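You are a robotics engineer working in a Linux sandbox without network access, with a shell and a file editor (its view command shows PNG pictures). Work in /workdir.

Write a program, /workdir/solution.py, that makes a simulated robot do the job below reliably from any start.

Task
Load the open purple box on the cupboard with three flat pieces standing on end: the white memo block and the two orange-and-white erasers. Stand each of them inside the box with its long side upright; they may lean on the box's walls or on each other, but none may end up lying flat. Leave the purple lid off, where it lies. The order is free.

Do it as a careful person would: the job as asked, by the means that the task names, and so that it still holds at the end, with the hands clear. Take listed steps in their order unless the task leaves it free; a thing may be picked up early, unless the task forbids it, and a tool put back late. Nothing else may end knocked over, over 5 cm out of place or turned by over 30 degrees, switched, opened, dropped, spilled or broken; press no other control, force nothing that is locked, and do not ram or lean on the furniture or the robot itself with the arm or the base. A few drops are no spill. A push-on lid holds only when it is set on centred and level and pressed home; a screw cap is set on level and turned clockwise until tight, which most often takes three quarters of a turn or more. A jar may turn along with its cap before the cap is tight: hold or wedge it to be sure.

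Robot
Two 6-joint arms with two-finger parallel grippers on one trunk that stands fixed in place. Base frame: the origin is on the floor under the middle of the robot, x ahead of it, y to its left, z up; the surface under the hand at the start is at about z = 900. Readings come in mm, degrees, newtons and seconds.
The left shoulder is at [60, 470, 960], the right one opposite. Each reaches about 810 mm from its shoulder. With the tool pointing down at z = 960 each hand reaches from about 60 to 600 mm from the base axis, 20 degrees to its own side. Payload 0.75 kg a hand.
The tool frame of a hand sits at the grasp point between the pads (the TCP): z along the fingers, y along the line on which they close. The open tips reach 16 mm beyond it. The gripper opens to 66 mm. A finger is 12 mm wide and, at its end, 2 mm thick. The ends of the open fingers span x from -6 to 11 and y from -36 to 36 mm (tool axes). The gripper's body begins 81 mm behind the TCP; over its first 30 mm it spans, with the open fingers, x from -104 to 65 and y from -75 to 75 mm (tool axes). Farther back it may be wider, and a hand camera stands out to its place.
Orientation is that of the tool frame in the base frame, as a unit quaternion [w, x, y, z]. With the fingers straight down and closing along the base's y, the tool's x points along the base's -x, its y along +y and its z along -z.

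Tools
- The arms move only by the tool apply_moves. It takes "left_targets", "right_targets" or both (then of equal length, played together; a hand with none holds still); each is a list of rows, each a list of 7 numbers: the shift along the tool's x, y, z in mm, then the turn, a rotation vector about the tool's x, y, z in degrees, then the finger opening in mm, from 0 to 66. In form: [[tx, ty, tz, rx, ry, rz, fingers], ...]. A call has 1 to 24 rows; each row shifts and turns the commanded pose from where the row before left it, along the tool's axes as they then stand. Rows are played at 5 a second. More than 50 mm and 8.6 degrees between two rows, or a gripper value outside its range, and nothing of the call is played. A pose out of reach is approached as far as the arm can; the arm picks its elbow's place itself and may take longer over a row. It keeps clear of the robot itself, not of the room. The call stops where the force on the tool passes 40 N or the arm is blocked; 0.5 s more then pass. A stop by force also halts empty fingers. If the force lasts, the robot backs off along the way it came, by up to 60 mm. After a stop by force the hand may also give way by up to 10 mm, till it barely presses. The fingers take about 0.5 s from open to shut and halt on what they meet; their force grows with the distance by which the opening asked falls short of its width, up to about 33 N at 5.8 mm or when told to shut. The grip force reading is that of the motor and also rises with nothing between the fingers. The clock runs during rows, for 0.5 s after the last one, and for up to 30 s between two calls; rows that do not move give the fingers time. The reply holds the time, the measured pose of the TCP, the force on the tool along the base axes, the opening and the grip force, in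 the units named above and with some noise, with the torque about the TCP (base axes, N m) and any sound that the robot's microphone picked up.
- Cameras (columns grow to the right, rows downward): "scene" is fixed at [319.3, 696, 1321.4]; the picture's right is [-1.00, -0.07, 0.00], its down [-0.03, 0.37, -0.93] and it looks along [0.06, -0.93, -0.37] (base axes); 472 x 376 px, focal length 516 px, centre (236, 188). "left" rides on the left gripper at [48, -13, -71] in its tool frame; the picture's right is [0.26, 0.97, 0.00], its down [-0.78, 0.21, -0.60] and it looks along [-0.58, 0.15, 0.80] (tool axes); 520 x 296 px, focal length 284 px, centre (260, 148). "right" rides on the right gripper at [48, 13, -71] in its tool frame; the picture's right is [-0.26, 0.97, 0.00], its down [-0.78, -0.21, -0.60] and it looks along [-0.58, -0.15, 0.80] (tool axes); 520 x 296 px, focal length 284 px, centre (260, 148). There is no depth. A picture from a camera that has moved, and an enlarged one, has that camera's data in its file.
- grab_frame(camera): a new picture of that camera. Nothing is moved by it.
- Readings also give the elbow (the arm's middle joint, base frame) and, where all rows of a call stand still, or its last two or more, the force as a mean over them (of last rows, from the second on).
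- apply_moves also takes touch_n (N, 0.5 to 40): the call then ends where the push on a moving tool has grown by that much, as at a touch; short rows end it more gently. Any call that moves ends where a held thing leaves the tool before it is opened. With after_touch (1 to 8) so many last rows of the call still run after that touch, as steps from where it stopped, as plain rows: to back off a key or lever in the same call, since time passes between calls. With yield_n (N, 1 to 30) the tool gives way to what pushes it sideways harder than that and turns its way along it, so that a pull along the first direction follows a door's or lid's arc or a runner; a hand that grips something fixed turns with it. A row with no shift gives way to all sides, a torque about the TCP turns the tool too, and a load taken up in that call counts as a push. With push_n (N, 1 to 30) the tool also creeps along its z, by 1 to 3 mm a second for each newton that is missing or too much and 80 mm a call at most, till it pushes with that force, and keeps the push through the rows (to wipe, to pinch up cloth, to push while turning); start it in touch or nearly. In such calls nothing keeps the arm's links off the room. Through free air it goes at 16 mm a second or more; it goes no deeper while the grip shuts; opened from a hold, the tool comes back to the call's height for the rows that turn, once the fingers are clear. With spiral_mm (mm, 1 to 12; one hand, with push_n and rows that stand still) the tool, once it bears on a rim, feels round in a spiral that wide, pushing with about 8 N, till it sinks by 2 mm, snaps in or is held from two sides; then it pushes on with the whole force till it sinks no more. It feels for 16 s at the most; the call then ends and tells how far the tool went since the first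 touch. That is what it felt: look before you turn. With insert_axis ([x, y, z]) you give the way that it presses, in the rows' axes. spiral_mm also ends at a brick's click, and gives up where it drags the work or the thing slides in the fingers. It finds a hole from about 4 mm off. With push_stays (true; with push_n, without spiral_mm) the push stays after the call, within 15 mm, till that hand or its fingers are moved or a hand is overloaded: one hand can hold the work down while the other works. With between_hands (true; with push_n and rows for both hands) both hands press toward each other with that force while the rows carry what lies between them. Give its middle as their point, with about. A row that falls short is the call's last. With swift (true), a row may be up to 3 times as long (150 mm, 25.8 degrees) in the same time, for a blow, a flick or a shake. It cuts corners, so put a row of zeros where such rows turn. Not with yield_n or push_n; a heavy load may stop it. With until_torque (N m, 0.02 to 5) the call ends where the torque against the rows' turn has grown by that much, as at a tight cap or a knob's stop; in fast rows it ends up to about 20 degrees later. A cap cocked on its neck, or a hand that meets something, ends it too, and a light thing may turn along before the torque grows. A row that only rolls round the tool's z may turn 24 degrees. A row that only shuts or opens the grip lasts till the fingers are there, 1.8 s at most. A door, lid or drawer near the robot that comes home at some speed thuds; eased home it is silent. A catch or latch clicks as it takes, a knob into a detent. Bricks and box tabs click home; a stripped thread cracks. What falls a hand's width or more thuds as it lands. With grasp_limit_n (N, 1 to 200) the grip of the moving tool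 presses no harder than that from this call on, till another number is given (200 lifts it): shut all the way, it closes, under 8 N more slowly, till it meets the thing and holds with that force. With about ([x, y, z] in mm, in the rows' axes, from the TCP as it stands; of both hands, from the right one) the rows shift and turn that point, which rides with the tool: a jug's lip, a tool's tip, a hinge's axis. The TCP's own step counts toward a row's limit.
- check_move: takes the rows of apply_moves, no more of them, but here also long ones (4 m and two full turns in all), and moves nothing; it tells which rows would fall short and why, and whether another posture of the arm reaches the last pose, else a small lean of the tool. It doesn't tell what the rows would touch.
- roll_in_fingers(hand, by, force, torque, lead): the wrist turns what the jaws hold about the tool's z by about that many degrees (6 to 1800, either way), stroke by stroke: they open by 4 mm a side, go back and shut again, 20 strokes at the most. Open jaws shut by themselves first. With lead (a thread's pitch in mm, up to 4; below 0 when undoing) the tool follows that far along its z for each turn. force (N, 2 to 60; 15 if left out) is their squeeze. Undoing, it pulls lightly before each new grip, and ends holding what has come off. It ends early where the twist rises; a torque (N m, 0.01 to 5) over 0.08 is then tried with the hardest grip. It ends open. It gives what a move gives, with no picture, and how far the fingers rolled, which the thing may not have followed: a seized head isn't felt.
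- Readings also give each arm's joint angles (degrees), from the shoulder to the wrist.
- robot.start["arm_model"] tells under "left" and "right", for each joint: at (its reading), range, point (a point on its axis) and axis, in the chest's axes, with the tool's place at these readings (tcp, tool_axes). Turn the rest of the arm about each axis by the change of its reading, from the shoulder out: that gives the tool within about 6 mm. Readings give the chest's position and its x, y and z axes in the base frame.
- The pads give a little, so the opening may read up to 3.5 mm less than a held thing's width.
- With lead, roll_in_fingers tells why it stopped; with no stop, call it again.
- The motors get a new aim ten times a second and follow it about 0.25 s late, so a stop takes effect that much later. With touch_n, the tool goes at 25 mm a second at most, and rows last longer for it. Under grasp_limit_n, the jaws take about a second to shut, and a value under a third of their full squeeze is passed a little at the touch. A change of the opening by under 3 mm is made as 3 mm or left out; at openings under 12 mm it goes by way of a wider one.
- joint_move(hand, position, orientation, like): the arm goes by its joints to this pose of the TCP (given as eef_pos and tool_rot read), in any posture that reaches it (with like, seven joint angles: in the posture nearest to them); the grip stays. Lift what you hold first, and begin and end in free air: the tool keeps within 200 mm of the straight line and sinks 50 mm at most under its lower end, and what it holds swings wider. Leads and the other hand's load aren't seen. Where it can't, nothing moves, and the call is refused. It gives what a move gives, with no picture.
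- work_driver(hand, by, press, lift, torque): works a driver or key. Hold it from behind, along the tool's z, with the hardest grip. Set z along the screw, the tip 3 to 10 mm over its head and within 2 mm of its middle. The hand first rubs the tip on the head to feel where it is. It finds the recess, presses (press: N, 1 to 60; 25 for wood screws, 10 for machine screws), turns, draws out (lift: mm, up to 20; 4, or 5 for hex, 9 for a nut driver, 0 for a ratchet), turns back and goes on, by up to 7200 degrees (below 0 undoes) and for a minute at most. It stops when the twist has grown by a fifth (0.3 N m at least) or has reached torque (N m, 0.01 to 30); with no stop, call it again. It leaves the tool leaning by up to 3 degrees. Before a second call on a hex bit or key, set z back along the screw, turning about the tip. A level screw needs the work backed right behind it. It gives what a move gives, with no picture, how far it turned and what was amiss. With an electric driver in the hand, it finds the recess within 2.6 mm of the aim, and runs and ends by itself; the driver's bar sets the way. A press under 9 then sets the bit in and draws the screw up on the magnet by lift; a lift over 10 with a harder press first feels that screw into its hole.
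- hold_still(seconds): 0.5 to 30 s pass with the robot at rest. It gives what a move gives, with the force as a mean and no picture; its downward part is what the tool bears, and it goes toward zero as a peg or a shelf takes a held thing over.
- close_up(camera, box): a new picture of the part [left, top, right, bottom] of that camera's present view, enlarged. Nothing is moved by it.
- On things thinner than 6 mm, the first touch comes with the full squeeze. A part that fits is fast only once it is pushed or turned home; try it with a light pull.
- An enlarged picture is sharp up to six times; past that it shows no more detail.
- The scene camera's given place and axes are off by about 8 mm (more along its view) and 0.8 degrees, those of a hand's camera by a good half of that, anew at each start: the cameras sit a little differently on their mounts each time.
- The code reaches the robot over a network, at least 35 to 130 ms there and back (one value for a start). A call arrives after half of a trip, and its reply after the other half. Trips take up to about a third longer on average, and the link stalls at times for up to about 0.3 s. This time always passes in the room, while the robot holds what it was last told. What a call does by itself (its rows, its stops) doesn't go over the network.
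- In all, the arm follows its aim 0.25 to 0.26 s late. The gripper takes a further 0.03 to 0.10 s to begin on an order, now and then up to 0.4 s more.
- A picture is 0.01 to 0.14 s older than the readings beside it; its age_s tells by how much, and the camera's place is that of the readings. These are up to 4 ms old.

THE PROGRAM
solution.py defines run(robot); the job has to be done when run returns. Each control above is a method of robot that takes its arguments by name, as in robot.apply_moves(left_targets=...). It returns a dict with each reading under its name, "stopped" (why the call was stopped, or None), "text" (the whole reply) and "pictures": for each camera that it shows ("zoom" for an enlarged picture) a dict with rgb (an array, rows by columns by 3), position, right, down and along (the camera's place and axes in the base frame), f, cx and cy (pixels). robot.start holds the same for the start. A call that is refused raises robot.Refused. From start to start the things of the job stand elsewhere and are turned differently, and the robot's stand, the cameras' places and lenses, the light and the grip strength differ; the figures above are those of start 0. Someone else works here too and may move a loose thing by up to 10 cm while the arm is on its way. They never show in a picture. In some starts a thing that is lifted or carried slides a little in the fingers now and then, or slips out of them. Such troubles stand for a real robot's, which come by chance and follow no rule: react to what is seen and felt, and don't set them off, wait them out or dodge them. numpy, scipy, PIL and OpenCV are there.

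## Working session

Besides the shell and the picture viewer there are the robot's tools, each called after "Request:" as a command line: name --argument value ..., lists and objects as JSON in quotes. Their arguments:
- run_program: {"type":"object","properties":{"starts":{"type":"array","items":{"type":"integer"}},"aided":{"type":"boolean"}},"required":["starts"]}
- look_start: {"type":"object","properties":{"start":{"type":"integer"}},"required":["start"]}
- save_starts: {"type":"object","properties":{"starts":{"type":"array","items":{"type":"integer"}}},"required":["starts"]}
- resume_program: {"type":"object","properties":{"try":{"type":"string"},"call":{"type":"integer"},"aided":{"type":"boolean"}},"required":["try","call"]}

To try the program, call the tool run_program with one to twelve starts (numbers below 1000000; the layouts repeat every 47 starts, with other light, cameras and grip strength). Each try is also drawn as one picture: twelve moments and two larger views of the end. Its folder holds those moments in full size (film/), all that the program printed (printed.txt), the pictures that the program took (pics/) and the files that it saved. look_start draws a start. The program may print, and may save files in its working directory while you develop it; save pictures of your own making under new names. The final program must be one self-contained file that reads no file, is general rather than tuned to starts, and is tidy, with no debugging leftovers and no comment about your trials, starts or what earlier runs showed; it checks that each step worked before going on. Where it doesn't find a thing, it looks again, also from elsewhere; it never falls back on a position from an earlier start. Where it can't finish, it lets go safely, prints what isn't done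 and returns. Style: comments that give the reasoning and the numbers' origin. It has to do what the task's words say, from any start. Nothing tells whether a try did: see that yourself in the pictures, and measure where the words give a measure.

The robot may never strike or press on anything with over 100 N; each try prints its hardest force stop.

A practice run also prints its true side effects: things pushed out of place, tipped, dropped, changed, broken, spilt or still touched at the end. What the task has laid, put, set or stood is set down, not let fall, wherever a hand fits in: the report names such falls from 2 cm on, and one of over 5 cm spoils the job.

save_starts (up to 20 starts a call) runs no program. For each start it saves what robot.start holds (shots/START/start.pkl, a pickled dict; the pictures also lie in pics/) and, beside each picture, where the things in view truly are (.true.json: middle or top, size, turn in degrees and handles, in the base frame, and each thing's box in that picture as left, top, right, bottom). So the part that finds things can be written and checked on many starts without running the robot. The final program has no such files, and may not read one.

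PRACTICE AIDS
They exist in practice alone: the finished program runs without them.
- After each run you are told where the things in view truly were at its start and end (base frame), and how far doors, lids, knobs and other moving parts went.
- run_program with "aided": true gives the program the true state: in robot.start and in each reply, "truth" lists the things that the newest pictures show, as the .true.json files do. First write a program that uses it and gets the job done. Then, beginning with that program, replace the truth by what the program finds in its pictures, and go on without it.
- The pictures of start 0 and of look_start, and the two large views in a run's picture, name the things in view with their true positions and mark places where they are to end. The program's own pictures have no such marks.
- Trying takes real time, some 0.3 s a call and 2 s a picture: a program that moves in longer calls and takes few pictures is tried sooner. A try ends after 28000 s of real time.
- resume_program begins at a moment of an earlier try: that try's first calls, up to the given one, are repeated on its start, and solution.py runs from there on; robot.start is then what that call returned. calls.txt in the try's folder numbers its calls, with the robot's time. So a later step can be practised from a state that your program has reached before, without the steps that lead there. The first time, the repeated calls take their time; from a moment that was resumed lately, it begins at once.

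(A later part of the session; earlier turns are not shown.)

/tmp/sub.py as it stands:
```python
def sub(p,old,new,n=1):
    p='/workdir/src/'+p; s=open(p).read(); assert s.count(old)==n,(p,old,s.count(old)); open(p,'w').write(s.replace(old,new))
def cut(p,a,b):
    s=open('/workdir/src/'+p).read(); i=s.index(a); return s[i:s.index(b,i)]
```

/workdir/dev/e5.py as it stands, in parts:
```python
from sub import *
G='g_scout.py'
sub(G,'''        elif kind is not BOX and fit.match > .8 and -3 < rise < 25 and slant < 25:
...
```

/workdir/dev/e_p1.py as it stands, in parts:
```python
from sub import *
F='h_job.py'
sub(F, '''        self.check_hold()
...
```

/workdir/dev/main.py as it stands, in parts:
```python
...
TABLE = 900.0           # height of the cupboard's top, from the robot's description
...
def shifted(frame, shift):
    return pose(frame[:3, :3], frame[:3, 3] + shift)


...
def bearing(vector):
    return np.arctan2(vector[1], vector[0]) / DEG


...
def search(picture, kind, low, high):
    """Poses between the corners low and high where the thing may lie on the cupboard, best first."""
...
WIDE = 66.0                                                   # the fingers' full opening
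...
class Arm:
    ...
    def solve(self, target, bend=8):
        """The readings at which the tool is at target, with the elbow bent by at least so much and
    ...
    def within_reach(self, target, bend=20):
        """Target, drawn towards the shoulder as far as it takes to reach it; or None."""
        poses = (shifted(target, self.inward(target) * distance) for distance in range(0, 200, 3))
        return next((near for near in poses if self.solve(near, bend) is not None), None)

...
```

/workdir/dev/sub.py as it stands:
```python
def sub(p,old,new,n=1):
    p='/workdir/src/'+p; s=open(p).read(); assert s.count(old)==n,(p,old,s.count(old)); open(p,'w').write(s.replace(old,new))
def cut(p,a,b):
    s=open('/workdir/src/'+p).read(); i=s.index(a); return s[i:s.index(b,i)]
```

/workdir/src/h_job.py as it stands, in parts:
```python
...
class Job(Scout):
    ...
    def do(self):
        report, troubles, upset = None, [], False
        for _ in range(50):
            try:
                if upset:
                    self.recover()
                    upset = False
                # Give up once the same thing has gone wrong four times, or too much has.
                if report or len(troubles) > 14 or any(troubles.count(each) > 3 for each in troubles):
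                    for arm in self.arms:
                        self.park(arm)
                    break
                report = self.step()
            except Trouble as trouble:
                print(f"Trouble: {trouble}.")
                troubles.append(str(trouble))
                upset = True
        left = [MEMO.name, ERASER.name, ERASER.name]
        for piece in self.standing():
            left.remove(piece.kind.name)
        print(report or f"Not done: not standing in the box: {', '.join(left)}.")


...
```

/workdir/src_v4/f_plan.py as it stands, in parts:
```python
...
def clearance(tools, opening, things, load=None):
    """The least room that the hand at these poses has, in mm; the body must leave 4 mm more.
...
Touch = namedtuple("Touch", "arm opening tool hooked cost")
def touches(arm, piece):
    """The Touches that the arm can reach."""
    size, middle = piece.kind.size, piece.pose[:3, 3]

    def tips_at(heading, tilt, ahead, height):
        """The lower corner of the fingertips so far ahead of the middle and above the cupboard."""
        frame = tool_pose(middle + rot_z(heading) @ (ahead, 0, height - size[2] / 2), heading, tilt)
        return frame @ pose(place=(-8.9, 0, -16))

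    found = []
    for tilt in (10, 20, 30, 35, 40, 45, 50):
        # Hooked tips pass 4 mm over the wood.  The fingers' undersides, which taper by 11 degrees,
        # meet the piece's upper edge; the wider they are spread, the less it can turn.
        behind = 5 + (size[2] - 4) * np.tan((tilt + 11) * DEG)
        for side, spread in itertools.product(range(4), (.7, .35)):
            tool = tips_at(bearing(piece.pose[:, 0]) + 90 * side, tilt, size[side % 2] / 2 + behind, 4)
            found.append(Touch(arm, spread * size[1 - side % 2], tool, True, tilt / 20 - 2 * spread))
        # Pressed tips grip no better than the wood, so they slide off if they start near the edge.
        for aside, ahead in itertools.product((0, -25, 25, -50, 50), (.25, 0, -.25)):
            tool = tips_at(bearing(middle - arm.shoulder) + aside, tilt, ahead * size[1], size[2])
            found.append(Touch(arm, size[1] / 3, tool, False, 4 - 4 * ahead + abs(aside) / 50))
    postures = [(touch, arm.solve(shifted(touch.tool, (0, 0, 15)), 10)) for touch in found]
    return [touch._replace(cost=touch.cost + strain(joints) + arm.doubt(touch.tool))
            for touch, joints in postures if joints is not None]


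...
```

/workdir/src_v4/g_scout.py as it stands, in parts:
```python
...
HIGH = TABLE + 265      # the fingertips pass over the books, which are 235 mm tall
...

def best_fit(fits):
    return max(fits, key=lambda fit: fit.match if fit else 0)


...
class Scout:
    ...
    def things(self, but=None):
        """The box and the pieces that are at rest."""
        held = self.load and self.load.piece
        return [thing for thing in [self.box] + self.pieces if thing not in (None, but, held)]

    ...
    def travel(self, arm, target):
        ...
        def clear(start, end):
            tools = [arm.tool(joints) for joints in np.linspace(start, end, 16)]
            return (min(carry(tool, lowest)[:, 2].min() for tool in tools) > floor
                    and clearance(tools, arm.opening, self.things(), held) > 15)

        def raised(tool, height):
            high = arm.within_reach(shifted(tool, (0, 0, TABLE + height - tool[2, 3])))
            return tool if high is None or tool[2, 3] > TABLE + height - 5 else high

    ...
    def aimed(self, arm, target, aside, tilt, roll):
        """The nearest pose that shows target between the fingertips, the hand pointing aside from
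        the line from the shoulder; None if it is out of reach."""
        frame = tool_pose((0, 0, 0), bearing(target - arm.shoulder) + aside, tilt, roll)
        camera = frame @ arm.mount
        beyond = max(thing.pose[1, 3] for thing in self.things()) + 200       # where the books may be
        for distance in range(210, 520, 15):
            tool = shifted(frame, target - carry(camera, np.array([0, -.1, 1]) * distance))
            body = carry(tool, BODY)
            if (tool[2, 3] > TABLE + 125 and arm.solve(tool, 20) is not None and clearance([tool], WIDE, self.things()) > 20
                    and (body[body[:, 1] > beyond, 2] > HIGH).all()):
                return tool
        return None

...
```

View /workdir/pics/m1.png

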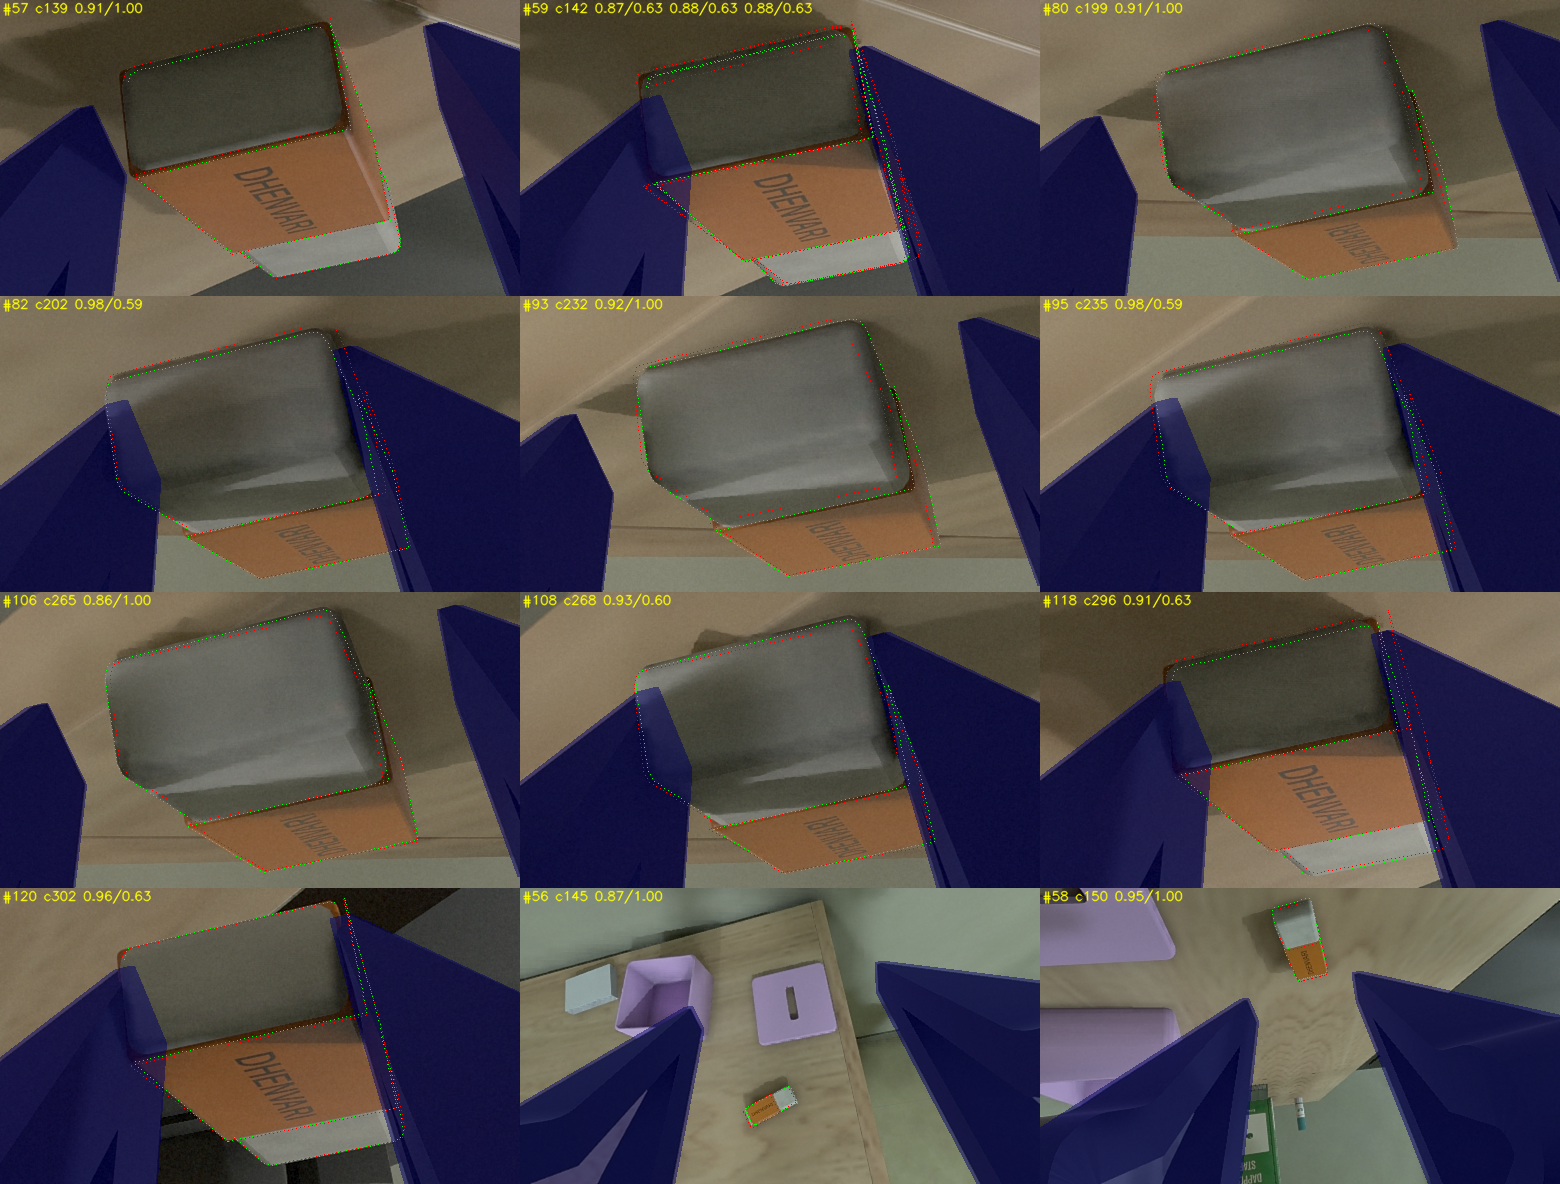

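```bash
cd /workdir; cat > dev/t14.py <<'EOF'
import glob,re,sys,pickle,numpy as np, main as m
rows=[]
for f in sorted(glob.glob('/workdir/runs/0*/log.txt')):
    run=f.split('/')[-2]
    if not(25<=int(run[:3])) or run.startswith('032'): continue
    cur=None
    for l in open(f):
        g=re.match(r'\[(\d+) (\d+)\] +(.*)',l)
        if not g: continue
        c,t,s=int(g[1]),int(g[2]),g[3]
        if s.startswith('PICK'):
            w=s.replace('memo block','memo').split(); cur=dict(run=run,kind=w[1],arm=w[2],end=w[3],tilt=w[4],grip=None,out='',holds=[])
        elif cur and re.match(r'grip \w+ 0 ',s): cur['grip']=(c,t,s.split()[3:]); rows.append(cur)
        elif cur and cur['grip']:
            if s.startswith('hold#'):
                v=re.search(r'\[([^\]]*)\]',s)[1].split(); v=np.array(v,float)
                cur['holds'].append(('F' if 'False' in s else '')+'%.0f/%.0f@%d'%(np.linalg.norm(v[:3]),v[4],t-cur['grip'][1]))
            if 'left the tool' in s and 'TROUBLE' in s: cur['out']='SLIP +%d calls +%ds %s'%(c-cur['grip'][0],t-cur['grip'][1],re.search(r'row \d+',s) and re.search(r'row \d+',s)[0]); cur=None
            elif 'not in the fingers' in s: cur['out']='GONE +%d'%(c-cur['grip'][0]); cur=None
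            elif s.startswith('let go'): cur=None
for r in rows: print(r['run'],r['kind'][:4],r['arm'][0],r['end'],r['tilt'],r['grip'][2][1],' '.join(r['holds'][1:]),r['out'])
import collections
c=collections.Counter((r['kind'],r['arm'],bool(r['out'])) for r in rows); print(sorted(c.items()))
c=collections.Counter((r['kind'],r['end'],bool(r['out'])) for r in rows); print(sorted(c.items()))
c=collections.Counter((r['kind'],r['tilt'],bool(r['out'])) for r in rows); print(sorted(c.items()))
EOF
cd dev; python3 t14.py
```

```text
025_start51 eras l -1 35 26.0 0/0@4 1/0@16 0/-0@20 
025_start51 eras l -1 35 25.5 0/-0@3 0/0@15 0/-0@19 
025_start51 memo l -1 35 25.2 0/-0@3 0/-0@13 0/-0@18 
025_start53 eras l 1 35 23.6 1/-0@4 0/0@13 0/-0@16 
025_start53 eras l -1 35 22.8 0/-0@4 0/-0@11 0/-0@14 
025_start53 memo l 1 5 23.0 0/-0@4 0/0@7 
025_start53 memo l 1 35 22.4 0/-0@4 0/-0@13 0/-0@16 
025_start54 eras l 1 35 30.8 3/-0@3 2/0@13 0/0@17 
025_start54 eras r -1 35 30.3 0/-0@4 0/0@12 0/-0@15 0/-0@29 
025_start54 eras r -1 35 30.9 0/-0@4 0/0@11 1/-0@15 
025_start54 memo l 1 35 30.7 0/0@4 0/-0@10 0/0@13 
025_start57 eras r -1 35 22.7 1/-0@3 0/0@10 0/-0@13 
025_start57 eras r 1 35 23.3 0/1@4 2/0@15 3/-1@18 
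025_start57 memo l -1 30 22.9 0/-0@4 0/0@15 0/-0@20 
025_start59 eras l -1 35 27.5 2/-0@4 1/0@16 0/-0@18 1/-0@22 
025_start59 eras l 1 35 26.5 0/-0@4 0/0@20 0/-0@23 
025_start59 memo l 1 35 27.5 0/-0@4 0/-0@14 0/-0@18 
025_start62 eras l 1 35 28.3 2/-0@4 0/0@16 0/0@19 
025_start62 eras l -1 35 27.5 1/0@4 1/0@11 1/-0@14 
025_start62 memo l 1 35 27.8 0/-0@3 0/-0@15 0/-0@19 
025_start64 eras r 1 30 26.4 1/-0@4 0/-0@17 0/-0@21 
025_start64 eras l -1 5 25.8 0/-0@4 0/0@7 
025_start64 eras r 1 35 25.8 1/-0@4 0/0@15 3/0@19 
025_start64 memo l 1 25 24.7 0/-0@4 0/-0@11 0/-0@15 4/4@41 
025_start64 memo l 1 25 25.4 3/5@4 2/4@11 5/3@29 5/-1@34 
026_start54 eras l 1 35 32.0 0/-0@3 2/0@13 1/-0@17 
026_start54 eras l 1 35 31.3 4/1@4 4/-1@14 0/-0@17 
026_start54 memo l 1 30 30.8 0/-0@4 0/-0@15 0/-0@19 
026_start64 eras r 1 30 26.1  SLIP +4 calls +5s row 7
026_start64 eras l -1 5 26.0 0/-0@4 0/0@8 
026_start64 eras r 1 35 25.9 1/-0@3 2/0@14 0/-0@18 
026_start64 memo l 1 25 25.4 0/0@4 4/6@11 0/-0@15 0/-0@19 
027_start0 eras r 1 40 25.0 3/2@8 2/0@20 1/-0@24 
027_start0 eras l -1 40 26.2 0/0@6 2/3@11 
027_start0 eras r -1 35 26.2 3/0@4 5/1@14 3/0@18 
027_start0 memo l -1 20 25.7 0/-0@4 0/-0@7 
027_start0 memo r -1 35 25.5 0/0@4 3/-0@14 0/-0@18 
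027_start16 eras r -1 30 26.2 0/0@4 1/-0@14 0/-0@18 
027_start16 eras r -1 35 25.7 2/4@7 1/0@13 1/-0@17 
027_start16 memo r 1 35 25.9 0/-0@4 0/-0@15 0/-0@19 
027_start56 eras l -1 40 31.4 1/-0@7 0/0@15 2/0@19 
027_start56 eras r 1 20 31.0 0/-0@7 0/-0@15 
027_start56 eras l -1 35 30.9 2/0@7 1/-0@15 0/0@19 
027_start56 memo l -1 35 30.9 0/-0@6 3/5@14 0/-0@18 
027_start64 eras r -1 30 25.5  SLIP +3 calls +3s row 4
027_start64 eras r 1 30 25.7 2/5@9 0/0@22 2/-0@26 
027_start64 eras l 1 10 25.9 0/-0@4 2/2@13 
027_start64 eras r -1 35 26.1 0/-0@4 2/4@14 2/-0@18 
027_start64 memo l 1 25 25.5 0/0@6 0/-0@13 0/-0@17 
028_start100 eras l 1 35 21.6 2/-1@7 1/0@14 0/-0@33 0/0@36 
028_start100 eras l -1 35 20.7 0/-0@7 0/-0@18 0/0@24 0/-0@28 
028_start100 memo l 1 35 21.1 0/-0@4 0/-0@10 0/-0@39 0/0@44 
028_start50 eras r 1 35 25.7 2/0@7 6/9@21 3/-0@37 2/-0@45 
028_start50 eras l -1 35 25.4 2/0@4 1/-0@13 2/5@27 1/-0@31 
028_start50 memo l 1 20 26.0 0/-0@3 0/0@5 
028_start50 memo l 1 30 25.3 0/0@3 3/4@12 4/0@18 0/-0@21 
028_start66 eras l 1 35 25.2 2/-0@7 0/-0@19 1/0@35 1/-0@38 
028_start66 eras l -1 35 25.3 0/0@8 2/0@17 0/-0@29 0/-0@32 
028_start66 memo l 1 0 26.2 0/-0@4 0/0@7 
028_start66 memo l 1 35 25.2 0/-0@3 0/-0@12 0/-0@22 0/-0@26 
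029_start20 eras l 1 40 24.0 4/7@8 1/1@16 0/-0@20 
029_start20 eras l -1 20 24.3 0/0@5 2/4@8 
029_start20 eras l -1 35 24.3 0/0@4 0/-0@14 1/-0@18 
029_start20 memo l 1 35 24.1 0/0@6 0/-0@19 3/0@23 
029_start21 eras l -1 35 23.1 0/-0@6 0/0@16 0/0@19 
029_start21 eras l -1 35 23.2 1/-0@7 1/0@16 0/-0@19 
029_start21 memo l 1 30 23.5 0/-0@7 0/-0@16 0/0@21 
029_start22 eras r -1 40 25.7  SLIP +4 calls +4s row 3
029_start22 eras r -1 40 25.2 0/-0@7 4/7@17 0/0@21 
029_start22 eras l 1 35 26.5 3/-1@6 2/-1@13 1/-0@17 
029_start22 memo l 1 30 25.8  SLIP +4 calls +4s row 6
029_start22 memo l 1 30 25.7 0/0@4 5/1@18 0/0@22 
029_start23 eras r 1 35 25.1 F0/0@7 F0/0@19 F0/0@22 F0/0@27 F0/0@31 F0/0@36 F0/0@39 F0/0@44 F0/0@47 F0/0@52 F0/0@56 F0/0@70 
029_start23 eras r 1 35 25.6 2/3@7 3/3@18 2/-0@22 
029_start23 eras r 1 35 25.6  SLIP +5 calls +6s row 7
029_start23 eras l 1 20 25.9 1/-0@6 1/0@9 
029_start23 eras r 1 35 25.5  SLIP +6 calls +7s row 6
029_start23 eras r 1 35 25.6 1/0@6 2/-1@13 3/1@17 
029_start23 memo l -1 20 25.8 0/0@4 0/-0@6 
029_start23 memo r 1 25 26.1 0/-0@4 0/-0@12 0/0@16 
029_start24 eras r -1 35 24.9 0/0@6 2/4@18 3/0@22 
029_start24 eras l 1 20 26.6 1/0@4 0/-0@7 
029_start24 eras r -1 35 25.7  SLIP +4 calls +4s row 7
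029_start24 eras r -1 35 25.2 2/-0@6 2/4@16 1/0@19 
029_start24 memo l -1 25 25.3 0/-0@6 0/0@17 0/-0@21 
029_start25 eras r -1 35 31.2 1/-0@4 2/3@13 1/-0@17 
029_start25 eras l -1 20 31.1 1/-0@7 0/0@13 
029_start25 eras r 1 35 31.3 1/0@8 1/0@18 0/-0@22 
029_start25 memo r 1 30 31.2 0/0@6 0/-0@16 0/-0@21 
029_start26 eras l -1 35 26.9 1/0@9 0/-0@19 2/-0@23 
029_start26 eras r -1 35 26.7 0/0@7 0/-0@18 0/-0@22 
029_start26 memo l -1 40 26.8  SLIP +4 calls +3s row 3
029_start26 memo l -1 35 26.9 0/0@7 0/0@17 6/0@21 
029_start27 eras l 1 35 22.7 2/0@4 1/-0@13 0/-0@17 
029_start27 eras r -1 20 23.2 0/-0@7 0/0@12 
029_start27 eras l -1 35 22.6 2/0@7 0/0@16 1/-0@20 
029_start27 memo l 1 30 23.6 1/0@3 0/-0@20 0/0@24 
030_start141 eras r 1 40 30.1 0/0@7 3/2@20 2/1@24 
030_start141 eras l -1 25 30.1 1/0@4 1/0@7 
030_start141 eras r -1 35 30.3 1/-1@4 0/-0@16 0/0@20 
030_start141 memo l -1 25 30.1 0/-0@4 0/-0@14 0/-0@19 
030_start144 eras r 1 35 25.9 3/1@8 2/1@20 0/0@24 
030_start144 eras l -1 35 25.9 2/0@4 5/1@13 1/-0@16 
030_start144 memo l 1 30 26.2 0/-0@3 3/4@13 0/-0@18 
030_start145 eras l -1 35 21.9 1/-0@7 1/0@19 1/-0@23 
030_start145 eras l -1 35 22.3 0/-0@4 0/0@16 1/-0@20 
030_start145 memo l -1 35 21.3 0/-0@7 0/0@17 0/-0@21 
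030_start147 eras l 1 35 25.6 1/0@4 0/-0@14 0/0@17 
030_start147 eras l -1 35 25.7 0/0@7 0/-0@17 1/0@20 
030_start147 memo l 1 35 25.4 0/-0@4 0/0@15 0/-0@20 
030_start148 eras l -1 35 26.4 F0/0@7 F0/0@12 
030_start148 eras l 1 35 25.4 1/-0@9 2/3@20 1/0@24 
030_start148 eras l 1 35 25.5 0/0@8 2/4@19 3/-0@22 
030_start148 memo l 1 35 26.3  SLIP +3 calls +4s row 4
030_start148 memo l -1 35 25.9 0/-0@6 2/4@18 0/0@22 
030_start149 eras l 1 35 28.8 1/-0@6 0/0@20 0/-0@24 
030_start149 eras l 1 35 29.2 1/-0@7 0/-0@17 0/-0@20 
030_start149 memo l -1 35 28.8 0/-0@6 0/0@19 0/-0@23 
030_start150 eras l 1 35 26.1 1/-0@8 0/-0@19 0/-0@23 
030_start150 eras r 1 20 26.1 1/-0@7 0/-0@10 
030_start150 eras l 1 40 26.1 2/0@7 1/-0@16 1/-0@20 
030_start150 memo l -1 35 25.3 0/-0@7 0/-0@17 0/0@22 
030_start151 eras r 1 35 26.3 3/-0@7 2/-0@18 0/-0@22 
030_start151 eras r -1 35 25.5 2/0@6 1/0@18 3/-0@22 
030_start151 memo l -1 35 26.3 0/-0@6 0/-0@15 7/0@19 
030_start152 eras r -1 35 26.3  SLIP +5 calls +6s row 7
030_start152 eras r -1 35 25.4 1/-0@6 0/0@16 1/-0@19 
030_start152 eras l -1 35 26.3 1/0@6 1/0@17 1/-0@20 
030_start152 memo l -1 30 25.1 0/-0@4 0/-0@13 0/-0@18 
030_start153 eras l 1 35 26.0 0/-0@8 0/0@22 0/0@25 0/-0@32 
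030_start153 eras l -1 35 26.0 2/-0@6 1/0@19 1/-0@22 
030_start153 memo l 1 35 25.3 0/-0@6 0/-0@17 0/-0@20 
030_start154 eras r -1 35 21.3 0/0@7 0/-0@18 0/-0@21 
030_start154 eras l 1 35 21.0 2/-1@4 1/0@16 0/0@20 
030_start154 memo l -1 40 20.8 0/0@7 3/4@19 0/-0@23 
030_start156 eras l 1 35 29.2 2/-0@7 0/0@19 0/0@22 
030_start156 eras l -1 35 29.2 1/0@6 0/0@13 1/-0@17 
030_start156 memo l 1 35 29.5 0/-0@4 0/0@16 0/-0@20 
031_start158 eras r 1 30 21.3 1/-0@7 0/0@19 0/-0@23 
031_start158 eras l -1 10 22.0 0/0@4 0/-0@6 
031_start158 eras r 1 35 22.0 0/0@4 2/0@13 0/-0@16 
031_start158 memo l 1 25 22.1 0/0@6 0/-0@16 0/-0@19 
031_start159 eras r -1 35 26.3 1/-0@6 1/0@16 0/-0@20 
031_start159 eras l 1 20 26.0 2/-0@4 0/-0@9 
031_start159 eras r -1 30 26.3 2/-0@7 1/0@18 0/-0@21 
031_start159 memo l 1 20 25.6 0/-0@6 0/-0@8 
031_start159 memo r 1 30 26.1 2/3@7 5/2@16 0/-0@21 
031_start160 eras l -1 35 26.3  SLIP +5 calls +5s row 9
031_start160 eras l 1 35 26.2 1/0@7 1/2@17 1/-0@21 
031_start160 eras l -1 40 25.8 2/3@6 2/2@18 0/0@21 
031_start160 memo l 1 30 25.6 0/-0@6 6/2@14 0/-0@17 
031_start161 eras l 1 35 26.1 0/-0@7 1/-0@16 0/0@20 
031_start161 eras l -1 10 25.5 0/0@4 0/0@8 
031_start161 eras l -1 35 26.2 0/0@5 1/2@16 1/-0@20 
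031_start161 memo l 1 35 25.7  SLIP +3 calls +3s row 4
031_start161 memo l 1 35 26.2 0/-0@4 0/-0@16 0/0@20 
031_start162 eras l 1 35 25.0 0/0@7 3/6@19 0/-0@23 1/1@29 0/-0@32 0/-0@36 
031_start162 eras l -1 35 25.3 0/0@7 0/-0@17 0/-0@20 
031_start162 memo l 1 35 26.4 0/-0@6 0/-0@17 0/-0@21 
031_start163 eras r 1 35 26.2  SLIP +3 calls +3s row 4
031_start163 eras r -1 40 25.7  SLIP +5 calls +4s row 1
031_start163 eras r -1 40 25.3  SLIP +5 calls +4s row 1
031_start163 eras r -1 40 25.7  SLIP +5 calls +6s row 10
031_start163 eras r 1 35 26.1 5/0@7 1/3@20 2/-0@23 
031_start163 eras l 1 35 25.6 3/-0@6 2/3@13 3/-1@17 
031_start163 memo l 1 30 25.1 2/4@4 0/0@18 7/-0@22 
031_start165 eras r -1 35 26.0  SLIP +5 calls +4s row 1
031_start165 eras r -1 35 25.3 0/-0@6 0/-0@19 0/-0@22 
031_start165 eras l 1 20 26.5 1/-0@3 3/4@6 
031_start165 eras r -1 35 25.5 3/4@4 2/3@13 0/-0@16 
031_start166 eras r -1 35 28.8 0/0@4 1/0@13 1/-0@17 
031_start166 eras l -1 20 29.1 1/-0@7 0/0@12 
031_start166 eras r 1 35 28.9 0/0@7 0/-0@17 0/-0@20 
031_start166 memo r 1 30 29.1 0/0@6 0/-0@17 0/-0@43 
031_start167 eras l -1 35 25.7 0/0@6 0/-0@17 1/-0@21 
031_start167 eras r -1 40 26.3 0/0@6 0/-0@17 0/0@21 
031_start167 memo l -1 40 25.3 0/0@6 0/-0@16 0/0@20 
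031_start168 eras l 1 35 22.8 1/-0@4 3/1@14 0/-0@18 
031_start168 eras r -1 20 22.9 1/-0@7 0/0@12 
031_start168 eras l -1 35 23.2 2/0@6 0/0@16 1/-0@20 
031_start168 memo l 1 30 22.2 1/0@3 14/5@23 0/-0@27 
[(('eraser', 'left', False), 68), (('eraser', 'left', True), 1), (('eraser', 'right', False), 44), (('eraser', 'right', True), 12), (('memo', 'left', False), 46), (('memo', 'left', True), 4), (('memo', 'right', False), 6)]
[(('eraser', '-1', False), 61), (('eraser', '-1', True), 9), (('eraser', '1', False), 51), (('eraser', '1', True), 4), (('memo', '-1', False), 17), (('memo', '-1', True), 1), (('memo', '1', False), 35), (('memo', '1', True), 3)]
[(('eraser', '10', False), 3), (('eraser', '20', False), 11), (('eraser', '25', False), 1), (('eraser', '30', False), 5), (('eraser', '30', True), 2), (('eraser', '35', False), 81), (('eraser', '35', True), 7), (('eraser', '40', False), 9), (('eraser', '40', True), 4), (('eraser', '5', False), 2), (('memo', '0', False), 1), (('memo', '20', False), 4), (('memo', '25', False), 8), (('memo', '30', False), 14), (('memo', '30', True), 1), (('memo', '35', False), 22), (('memo', '35', True), 2), (('memo', '40', False), 2), (('memo', '40', True), 1), (('memo', '5', False), 1)]
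```

```bash
cd /workdir/dev; cat > e_p2.py <<'EOF'
from sub import *
F='f_plan.py'
sub(F, '''    for tilt in (10, 20, 30, 35, 40, 45, 50):
''', '''    for tilt in (10, 20, 30, 35, 40, 45):
''')
sub(F, '''        # Pressed tips grip no better than the wood, so they slide off if they start near the edge.
        for aside, ahead in itertools.product((0, -25, 25, -50, 50), (.25, 0, -.25)):
            tool = tips_at(bearing(middle - arm.shoulder) + aside, tilt, ahead * size[1], size[2])
            found.append(Touch(arm, size[1] / 3, tool, False, 4 - 4 * ahead + abs(aside) / 50))
''', '''    # Pressed tips grip little better than the wood, so they slide off if they start near the edge.
    # Leant by more than 40 degrees they do not grip at all.
    for tilt, aside, ahead in itertools.product((10, 20, 30, 35, 39), (0, -25, 25, -50, 50), (.25, 0, -.25)):
        tool = tips_at(bearing(middle - arm.shoulder) + aside, tilt, ahead * size[1], size[2])
        found.append(Touch(arm, size[1] / 3, tool, False, 4 - 4 * ahead + abs(aside) / 50 + (tilt > 35)))
''')
F='g_scout.py'
sub(F, '''def best_fit(fits):
''', '''def berth(arm):
    """The room to leave round things in free air: a swinging arm sags by a centimetre or so, and
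    until it is calibrated its hand may be 2 cm from where it reads."""
    return 25 if arm.calibrated else 45


def best_fit(fits):
''')
sub(F, 'clearance(tools, arm.opening, self.things(), held) > 15)', 'clearance(tools, arm.opening, self.things(), held) > berth(arm))')
sub(F, '''            if (tool[2, 3] > TABLE + 125 and arm.solve(tool, 20) is not None and clearance([tool], WIDE, self.things()) > 20
                    and (body[body[:, 1] > beyond, 2] > HIGH).all()):
''', '''            if (tool[2, 3] > TABLE + 125 and arm.solve(tool, 28) is not None
                    and clearance([tool], WIDE, self.things()) > berth(arm)
                    and (body[body[:, 1] > beyond, 2] > HIGH).all()):
''')
sub(F, '''            high = arm.within_reach(shifted(tool, (0, 0, TABLE + height - tool[2, 3])))
''', '''            high = arm.within_reach(shifted(tool, (0, 0, TABLE + height - tool[2, 3])), 28)
''')
F='h_job.py'
sub(F, '''                # Give up once the same thing has gone wrong four times, or too much has.
                if report or len(troubles) > 14 or any(troubles.count(each) > 3 for each in troubles):
''', '''                # Give up once the same thing has gone wrong six times, or too much has.
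                if report or len(troubles) > 20 or any(troubles.count(each) > 5 for each in troubles):
''')
sub(F, 'for _ in range(50):\n            try:', 'for _ in range(60):\n            try:')
EOF
python3 e_p2.py; cd ..; ./build.sh; grep -n 'tilt in (10' -A22 src/f_plan.py | head -30; cat dev/t5.py
```

```text
193:    for tilt in (10, 20, 30, 35, 40, 45):
194-        # Hooked tips pass 4 mm over the wood.  The fingers' undersides, which taper by 11 degrees,
195-        # meet the piece's upper edge; the wider they are spread, the less it can turn.
196-        behind = 5 + (size[2] - 4) * np.tan((tilt + 11) * DEG)
197-        for side, spread in itertools.product(range(4), (.7, .35)):
198-            tool = tips_at(bearing(piece.pose[:, 0]) + 90 * side, tilt, size[side % 2] / 2 + behind, 4)
199-            found.append(Touch(arm, spread * size[1 - side % 2], tool, True, tilt / 20 - 2 * spread))
200-    # Pressed tips grip little better than the wood, so they slide off if they start near the edge.
201-    # Leant by more than 40 degrees they do not grip at all.
202-    for tilt, aside, ahead in itertools.product((10, 20, 30, 35, 39), (0, -25, 25, -50, 50), (.25, 0, -.25)):
203-        tool = tips_at(bearing(middle - arm.shoulder) + aside, tilt, ahead * size[1], size[2])
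204-        found.append(Touch(arm, size[1] / 3, tool, False, 4 - 4 * ahead + abs(aside) / 50 + (tilt > 35)))
205-    postures = [(touch, arm.solve(shifted(touch.tool, (0, 0, 15)), 10)) for touch in found]
206-    return [touch._replace(cost=touch.cost + strain(joints) + arm.doubt(touch.tool))
207-            for touch, joints in postures if joints is not None]
208-
209-
210-# A stroke that slides a piece along the cupboard: tool poses from which it is seen, over the
211-# stroke, at its start and end, and clear of everything; and where the piece is expected then.
212-Draw = namedtuple("Draw", "arm opening look over start finish clear place cost")
213-
214-
215-def plan_draw(touch, piece, shift, things, chart):
"offline planner: shown layouts (no args) or random ones (seed range)"
from dbg import *
import os,json,time,sys
class R: pass
START=pickle.load(open('../shots/0/start.pkl','rb'))
def chart(x0,y0):
    c=m.Chart.__new__(m.Chart); xs,ys=np.meshgrid(*(np.arange(a,b,3) for a,b in m.AREA.T))
    b=(xs>x0-295)&(xs<x0+135)&(ys>y0-65)&~((abs(xs-x0)<54)&(abs(ys-y0)<55))&~((abs(xs-580)<110)&(abs(ys-y0-570)<82))
    c.bare=b.astype(np.uint8); return c
def layout(s):
    T=json.load(open(f'../shots/{s}/pics/000_scene.true.json'))['things']; out=[]; x0,y0=580,None
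    for t in T:
        if t['name']=='slotted lid': x0,y0=t['centre'][:2]
        if t['name']=='notebook' and y0 is None: y0=t['centre'][1]-570
        k,O=truth(t)
        if k: out.append(m.Thing(k,m.lying(k,*O[:2,3],m.bearing(O[:,0]))))
    return out,x0,y0
SH=sorted(int(x) for x in os.listdir('../shots'))
def rand(seed):
    g=np.random.default_rng(seed); T,x0,y0=layout(SH[seed%len(SH)]); c=chart(x0,y0)
    while 1:
        N=[m.Thing(t.kind,m.lying(t.kind,*(t.pose[:2,3]+g.uniform(-1,1,2)*(25 if t.kind is m.BOX else 50)),g.uniform(0,360))) for t in T]
        if all(c.is_bare(m.carry(t.pose,m.cuboid(t.kind.size+10))) for t in N) and all(m.distance_to(m.carry(a.pose,m.edge_points(m.cuboid(a.kind.size),4)),b).min()>15 and np.linalg.norm((a.pose-b.pose)[:2,3])>(60 if m.BOX.name in(a.kind.name,b.kind.name) else 30) for a in N for b in N if a is not b): return N,x0,y0
def sim(name,T,x0,y0):
    r=R(); r.start=START; j=m.Job(r); out=[name,'box%s'%[t for t in T if t.kind is m.BOX][0].pose[:2,3].round()]; t0=time.time()
    j.box=[t for t in T if t.kind is m.BOX][0]; j.pieces=[t for t in T if t.kind is not m.BOX]
    init=' '.join('%s%s%.0f'%(t.kind.name[0],t.pose[:2,3].round(),m.bearing(t.pose[:,0])) for t in T)
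    for a in j.arms: a.calibrated=True
    def mk():
        j.chart=chart(x0,y0)
        for t in j.things(): m.fill_hull(j.chart.bare,(m.carry(t.pose,m.cuboid(t.kind.size+6))[:,:2]-m.AREA[0])/3,0)
    j.make_chart=mk; mk()
    edge=lambda p: min(p[0]-x0+295,x0+135-p[0],p[1]-y0+65)
    def pick(p,pl): j.load=m.Load(pl.arm,p,m.inverse(pl.grasp)@p.pose,pl); out.append('| %s %s a%d c%.1f'%(p.kind.name[:3],pl.arm.name[0],pl.tilt,pl.cost)); j.chart.clear_under(p); t1=time.time(); h=j.hoist(pl); out.append('E%.0f>%.0f(%.0f,%.1fs)'%(edge(p.pose[:3,3]),edge((h[-1]@j.load.hold)[:3,3]),np.linalg.norm((h[-1]-pl.over)[:2,3]),time.time()-t1))
    def put():
        a,p,h,e=j.load; e=e.end; u=m.best_put(a,p.kind,h,m.stands(p.kind,e,j.box,j.standing()),j.things())
        if u is None: raise m.Trouble('no put')
        sg=m.pose(m.rot_y(8),m.PINCH-m.rot_y(8)@m.PINCH+(0,0,4))@h
        v=m.best_put(a,p.kind,sg,m.stands(p.kind,e,j.box,j.standing()),j.things())
        if v is None: out.append('SAGFAIL')
        out.append('@%.0f'%(m.rot_z(u.stand.heading)[:,0]@(u.stand.place-j.box.pose)[:3,3]))
        p.pose=u.stand.place; ln=np.degrees(np.arccos(abs(p.pose[2,0]))); p.pose=j.on_foot(p); p.standing=True; j.load=None; out.append('h%.0f l%.0f q%.0f/%.0f'%(u.stand.heading,ln,*a.solve(u.down)[[2,4]]))
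    def lay(pl): pl=pl.grasp@j.load.hold; j.load.piece.pose=pl; j.load=None; out.append('LAY%s%.0f'%(pl[:2,3].round(),m.bearing(pl[:,0])))
    def draw(p,pl): out.append('| %s %s %s%s c%.1f'%('HOOK' if np.allclose((pl.place-p.pose)[:2,3],(pl.finish-pl.start)[:2,3]) else 'PRESS',p.kind.name[:3],pl.arm.name[0],(pl.place-p.pose)[:2,3].round(),pl.cost)); p.pose=pl.place
    j.pick,j.put,j.lay,j.draw=pick,put,lay,draw
    try:
        for i in range(12):
            w=[p for p in j.pieces if not p.standing]
            if not w: break
            j.advance(w)
        else: raise m.Trouble('loop')
    except m.Trouble as e: out.append('FAIL %s %s'%(e,init))
    print(*out,'%.0fs'%(time.time()-t0),flush=True)
if __name__=='__main__':
    if sys.argv[1]=='s':
        for s in (map(int,sys.argv[2:]) if sys.argv[2:] else SH): sim(str(s),*layout(s))
    else:
        for s in map(int,sys.argv[2:]): sim('r%d'%s,*rand(s))
```

```bash
cd /workdir/dev; python3 - <<'EOF'
from sub import *
F='f_plan.py'
sub(F,'(10, 20, 30, 35, 39)','(10, 20, 30, 35, 40)')
sub(F,'''    # Leant by more than 40 degrees they do not grip at all.
''','''    # Leant by 45 degrees they do not grip at all, so 40 is a last resort.
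''')
EOF
cd ..; ./build.sh; cd dev; nproc; (seq 100 163 | xargs -P 8 -n 4 python3 t5.py r) > t5.out 2>&1; grep -c . t5.out; grep -E 'FAIL |PRESS|Error' t5.out | cut -c1-330
```

```text
2
Still running in the background as job /tmp/bash_jobs.1000/f7638d6b1143 (pid 7154).
```

Request:
run_program --starts '[165,162,71,118,188,191,192,194,204,211]'

```text
start 165: the program ran to its end; ended at 704 s after 671 calls; force stops 0; side effects: none; picture: runs/033_start165/film.png
truly, at the start (base frame, mm): memo block middle [679.0, 124.0, 907.0], turned -174.0 degrees; slot box top [612.0, -25.0, 904.0], turned -10.0 degrees; eraser middle [526.0, 123.0, 906.0], turned -76.0 degrees; eraser middle [451.0, -133.0, 906.0], turned -74.0 degrees; slotted lid middle [580.0, -190.0, 904.0], turned 0.0 degrees; slot box middle [612.0, -25.0, 929.0], turned -10.0 degrees; notebook middle [580.0, 380.0, 906.0], turned 90.0 degrees
truly, at the end (base frame, mm): memo block middle [578.0, -1.0, 954.0], turned 78.0 degrees; slot box top [612.0, -25.0, 904.0], turned -10.0 degrees; eraser middle [632.0, -26.0, 935.0], turned 135.0 degrees; eraser middle [602.0, -8.0, 910.0], turned -125.0 degrees; glue stick middle [380.0, 600.0, 948.0], turned 0.0 degrees; book middle [543.0, 526.0, 1017.0], turned -90.0 degrees; book middle [543.0, 563.0, 1017.0], turned -90.0 degrees; book middle [543.0, 600.0, 1017.0], turned -90.0 degrees; notebook middle [580.0, 380.0, 906.0], turned 90.0 degrees; slotted lid middle [580.0, -190.0, 904.0], turned 0.0 degrees
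All three pieces were stood in the box. The last look did not show one eraser.
done t 703.7 calls 671

start 162: the program ran to its end; ended at 489 s after 407 calls; force stops 0; side effects: none; picture: runs/033_start162/film.png
truly, at the start (base frame, mm): memo block middle [631.0, 312.0, 907.0], turned 101.0 degrees; eraser middle [384.0, 309.0, 906.0], turned 27.0 degrees; eraser middle [380.0, -35.0, 906.0], turned 71.0 degrees; slotted lid middle [580.0, -90.0, 904.0], turned 0.0 degrees; slot box middle [590.0, 42.0, 929.0], turned -25.0 degrees; notebook middle [580.0, 480.0, 906.0], turned 90.0 degrees; book middle [543.0, 626.0, 1017.0], turned -90.0 degrees
truly, at the end (base frame, mm): memo block middle [589.0, 43.0, 945.0], turned -115.0 degrees; slot box top [590.0, 42.0, 904.0], turned -25.0 degrees; eraser middle [598.0, 20.0, 935.0], turned 127.0 degrees; eraser middle [618.0, 19.0, 935.0], turned -53.0 degrees; book middle [543.0, 626.0, 1017.0], turned -90.0 degrees; glue stick middle [380.0, 700.0, 948.0], turned 0.0 degrees; notebook middle [580.0, 480.0, 906.0], turned 90.0 degrees; book middle [543.0, 663.0, 1017.0], turned -90.0 degrees; book middle [543.0, 700.0, 1017.0], turned -90.0 degrees
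Trouble: the eraser is no longer where it was.
All three pieces were stood in the box. The last look did not show one eraser.
done t 488.9 calls 407

start 71: the program ran to its end; ended at 429 s after 376 calls; force stops 0; side effects: none; picture: runs/033_start71/film.png
truly, at the start (base frame, mm): memo block middle [679.0, 124.0, 907.0], turned -174.0 degrees; eraser middle [526.0, 123.0, 906.0], turned -76.0 degrees; eraser middle [451.0, -133.0, 906.0], turned -74.0 degrees; slotted lid middle [580.0, -190.0, 904.0], turned 0.0 degrees; slot box middle [612.0, -25.0, 929.0], turned -10.0 degrees
truly, at the end (base frame, mm): memo block middle [598.0, -21.0, 945.0], turned 65.0 degrees; eraser middle [610.0, -46.0, 935.0], turned 54.0 degrees; eraser middle [639.0, -18.0, 935.0], turned -130.0 degrees; book middle [543.0, 526.0, 1017.0], turned -90.0 degrees; notebook middle [580.0, 380.0, 906.0], turned 90.0 degrees; slotted lid middle [580.0, -190.0, 904.0], turned 0.0 degrees
All three pieces were stood in the box.
done t 428.5 calls 375

start 118: the program ran to its end; ended at 476 s after 406 calls; force stops 0; side effects: none; picture: runs/033_start118/film.png
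truly, at the start (base frame, mm): memo block middle [679.0, 124.0, 907.0], turned -174.0 degrees; eraser middle [526.0, 123.0, 906.0], turned -76.0 degrees; eraser middle [451.0, -133.0, 906.0], turned -74.0 degrees; slotted lid middle [580.0, -190.0, 904.0], turned 0.0 degrees; slot box middle [612.0, -25.0, 929.0], turned -10.0 degrees; notebook middle [580.0, 380.0, 906.0], turned 90.0 degrees; book middle [543.0, 526.0, 1017.0], turned -90.0 degrees
truly, at the end (base frame, mm): memo block middle [608.0, -44.0, 945.0], turned -14.0 degrees; eraser middle [639.0, -28.0, 935.0], turned 154.0 degrees; eraser middle [611.0, 8.0, 935.0], turned -26.0 degrees; book middle [543.0, 526.0, 1017.0], turned -90.0 degrees; book middle [543.0, 563.0, 1017.0], turned -90.0 degrees; book middle [543.0, 600.0, 1017.0], turned -90.0 degrees; notebook middle [580.0, 380.0, 906.0], turned 90.0 degrees; slotted lid middle [580.0, -190.0, 904.0], turned 0.0 degrees
All three pieces were stood in the box.
done t 476.2 calls 406

start 188: the program ran to its end; ended at 424 s after 375 calls; force stops 0; side effects: none; picture: runs/033_start188/film.png
truly, at the start (base frame, mm): memo block middle [479.0, 24.0, 907.0], turned 42.0 degrees; eraser middle [353.0, 144.0, 906.0], turned 24.0 degrees; eraser middle [429.0, -72.0, 906.0], turned 106.0 degrees; slot box middle [540.0, -116.0, 929.0], turned 82.0 degrees; slotted lid middle [580.0, -240.0, 904.0], turned 0.0 degrees; notebook middle [580.0, 330.0, 906.0], turned 90.0 degrees
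truly, at the end (base frame, mm): memo block middle [524.0, -108.0, 945.0], turned -118.0 degrees; eraser middle [561.0, -82.0, 935.0], turned -123.0 degrees; eraser middle [574.0, -137.0, 935.0], turned 57.0 degrees; notebook middle [580.0, 330.0, 906.0], turned 90.0 degrees; slotted lid middle [580.0, -240.0, 904.0], turned 0.0 degrees
truly, parts that move: right cupboard door slides from 0 (shut) to 335 (open) mm: 0 at the start, 0 to 0 on the way, 0 at the end
All three pieces were stood in the box.
done t 423.7 calls 375

start 191: the simulator could not run this start; take another

start 192: the program ran to its end; ended at 311 s after 302 calls; force stops 0; side effects: none; picture: runs/033_start192/film.png
truly, at the start (base frame, mm): memo block middle [701.0, 161.0, 907.0], turned 58.0 degrees; eraser middle [433.0, 63.0, 906.0], turned 173.0 degrees; eraser middle [445.0, -32.0, 906.0], turned 88.0 degrees; notebook middle [630.0, 330.0, 906.0], turned 90.0 degrees; slot box middle [639.0, 8.0, 929.0], turned 46.0 degrees; book middle [593.0, 476.0, 1017.0], turned -90.0 degrees; glue stick middle [430.0, 550.0, 948.0], turned 0.0 degrees; slotted lid middle [630.0, -240.0, 904.0], turned 0.0 degrees
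truly, at the end (base frame, mm): memo block middle [625.0, 22.0, 945.0], turned -134.0 degrees; eraser middle [655.0, 20.0, 935.0], turned 134.0 degrees; eraser middle [626.0, -6.0, 935.0], turned 134.0 degrees; glue stick middle [430.0, 550.0, 948.0], turned 0.0 degrees; book middle [593.0, 476.0, 1017.0], turned -90.0 degrees; book middle [593.0, 513.0, 1017.0], turned -90.0 degrees; book middle [593.0, 550.0, 1017.0], turned -90.0 degrees; notebook middle [630.0, 330.0, 906.0], turned 90.0 degrees
All three pieces were stood in the box.
done t 310.9 calls 302

start 194: the program ran to its end; ended at 629 s after 525 calls; force stops 0; side effects: none; picture: runs/033_start194/film.png
truly, at the start (base frame, mm): memo block middle [613.0, 254.0, 907.0], turned 153.0 degrees; eraser middle [461.0, 275.0, 906.0], turned -37.0 degrees; eraser middle [338.0, -12.0, 906.0], turned 99.0 degrees; slot box middle [499.0, 42.0, 929.0], turned 9.0 degrees; book middle [543.0, 576.0, 1017.0], turned -90.0 degrees; notebook middle [580.0, 430.0, 906.0], turned 90.0 degrees; book middle [543.0, 613.0, 1017.0], turned -90.0 degrees; glue stick middle [380.0, 650.0, 948.0], turned 0.0 degrees
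truly, at the end (base frame, mm): memo block middle [501.0, 22.0, 945.0], turned -172.0 degrees; slot box top [499.0, 42.0, 904.0], turned 9.0 degrees; eraser middle [513.0, 7.0, 935.0], turned 136.0 degrees; eraser middle [532.0, 65.0, 935.0], turned -44.0 degrees; notebook middle [580.0, 430.0, 906.0], turned 90.0 degrees
Trouble: the eraser is no longer where it was.
Trouble: there is no way into the box with the memo block as it is held.
All three pieces were stood in the box.
done t 629.2 calls 525

start 204: the simulator could not run this start; take another

start 211: the simulator could not run this start; take another
```

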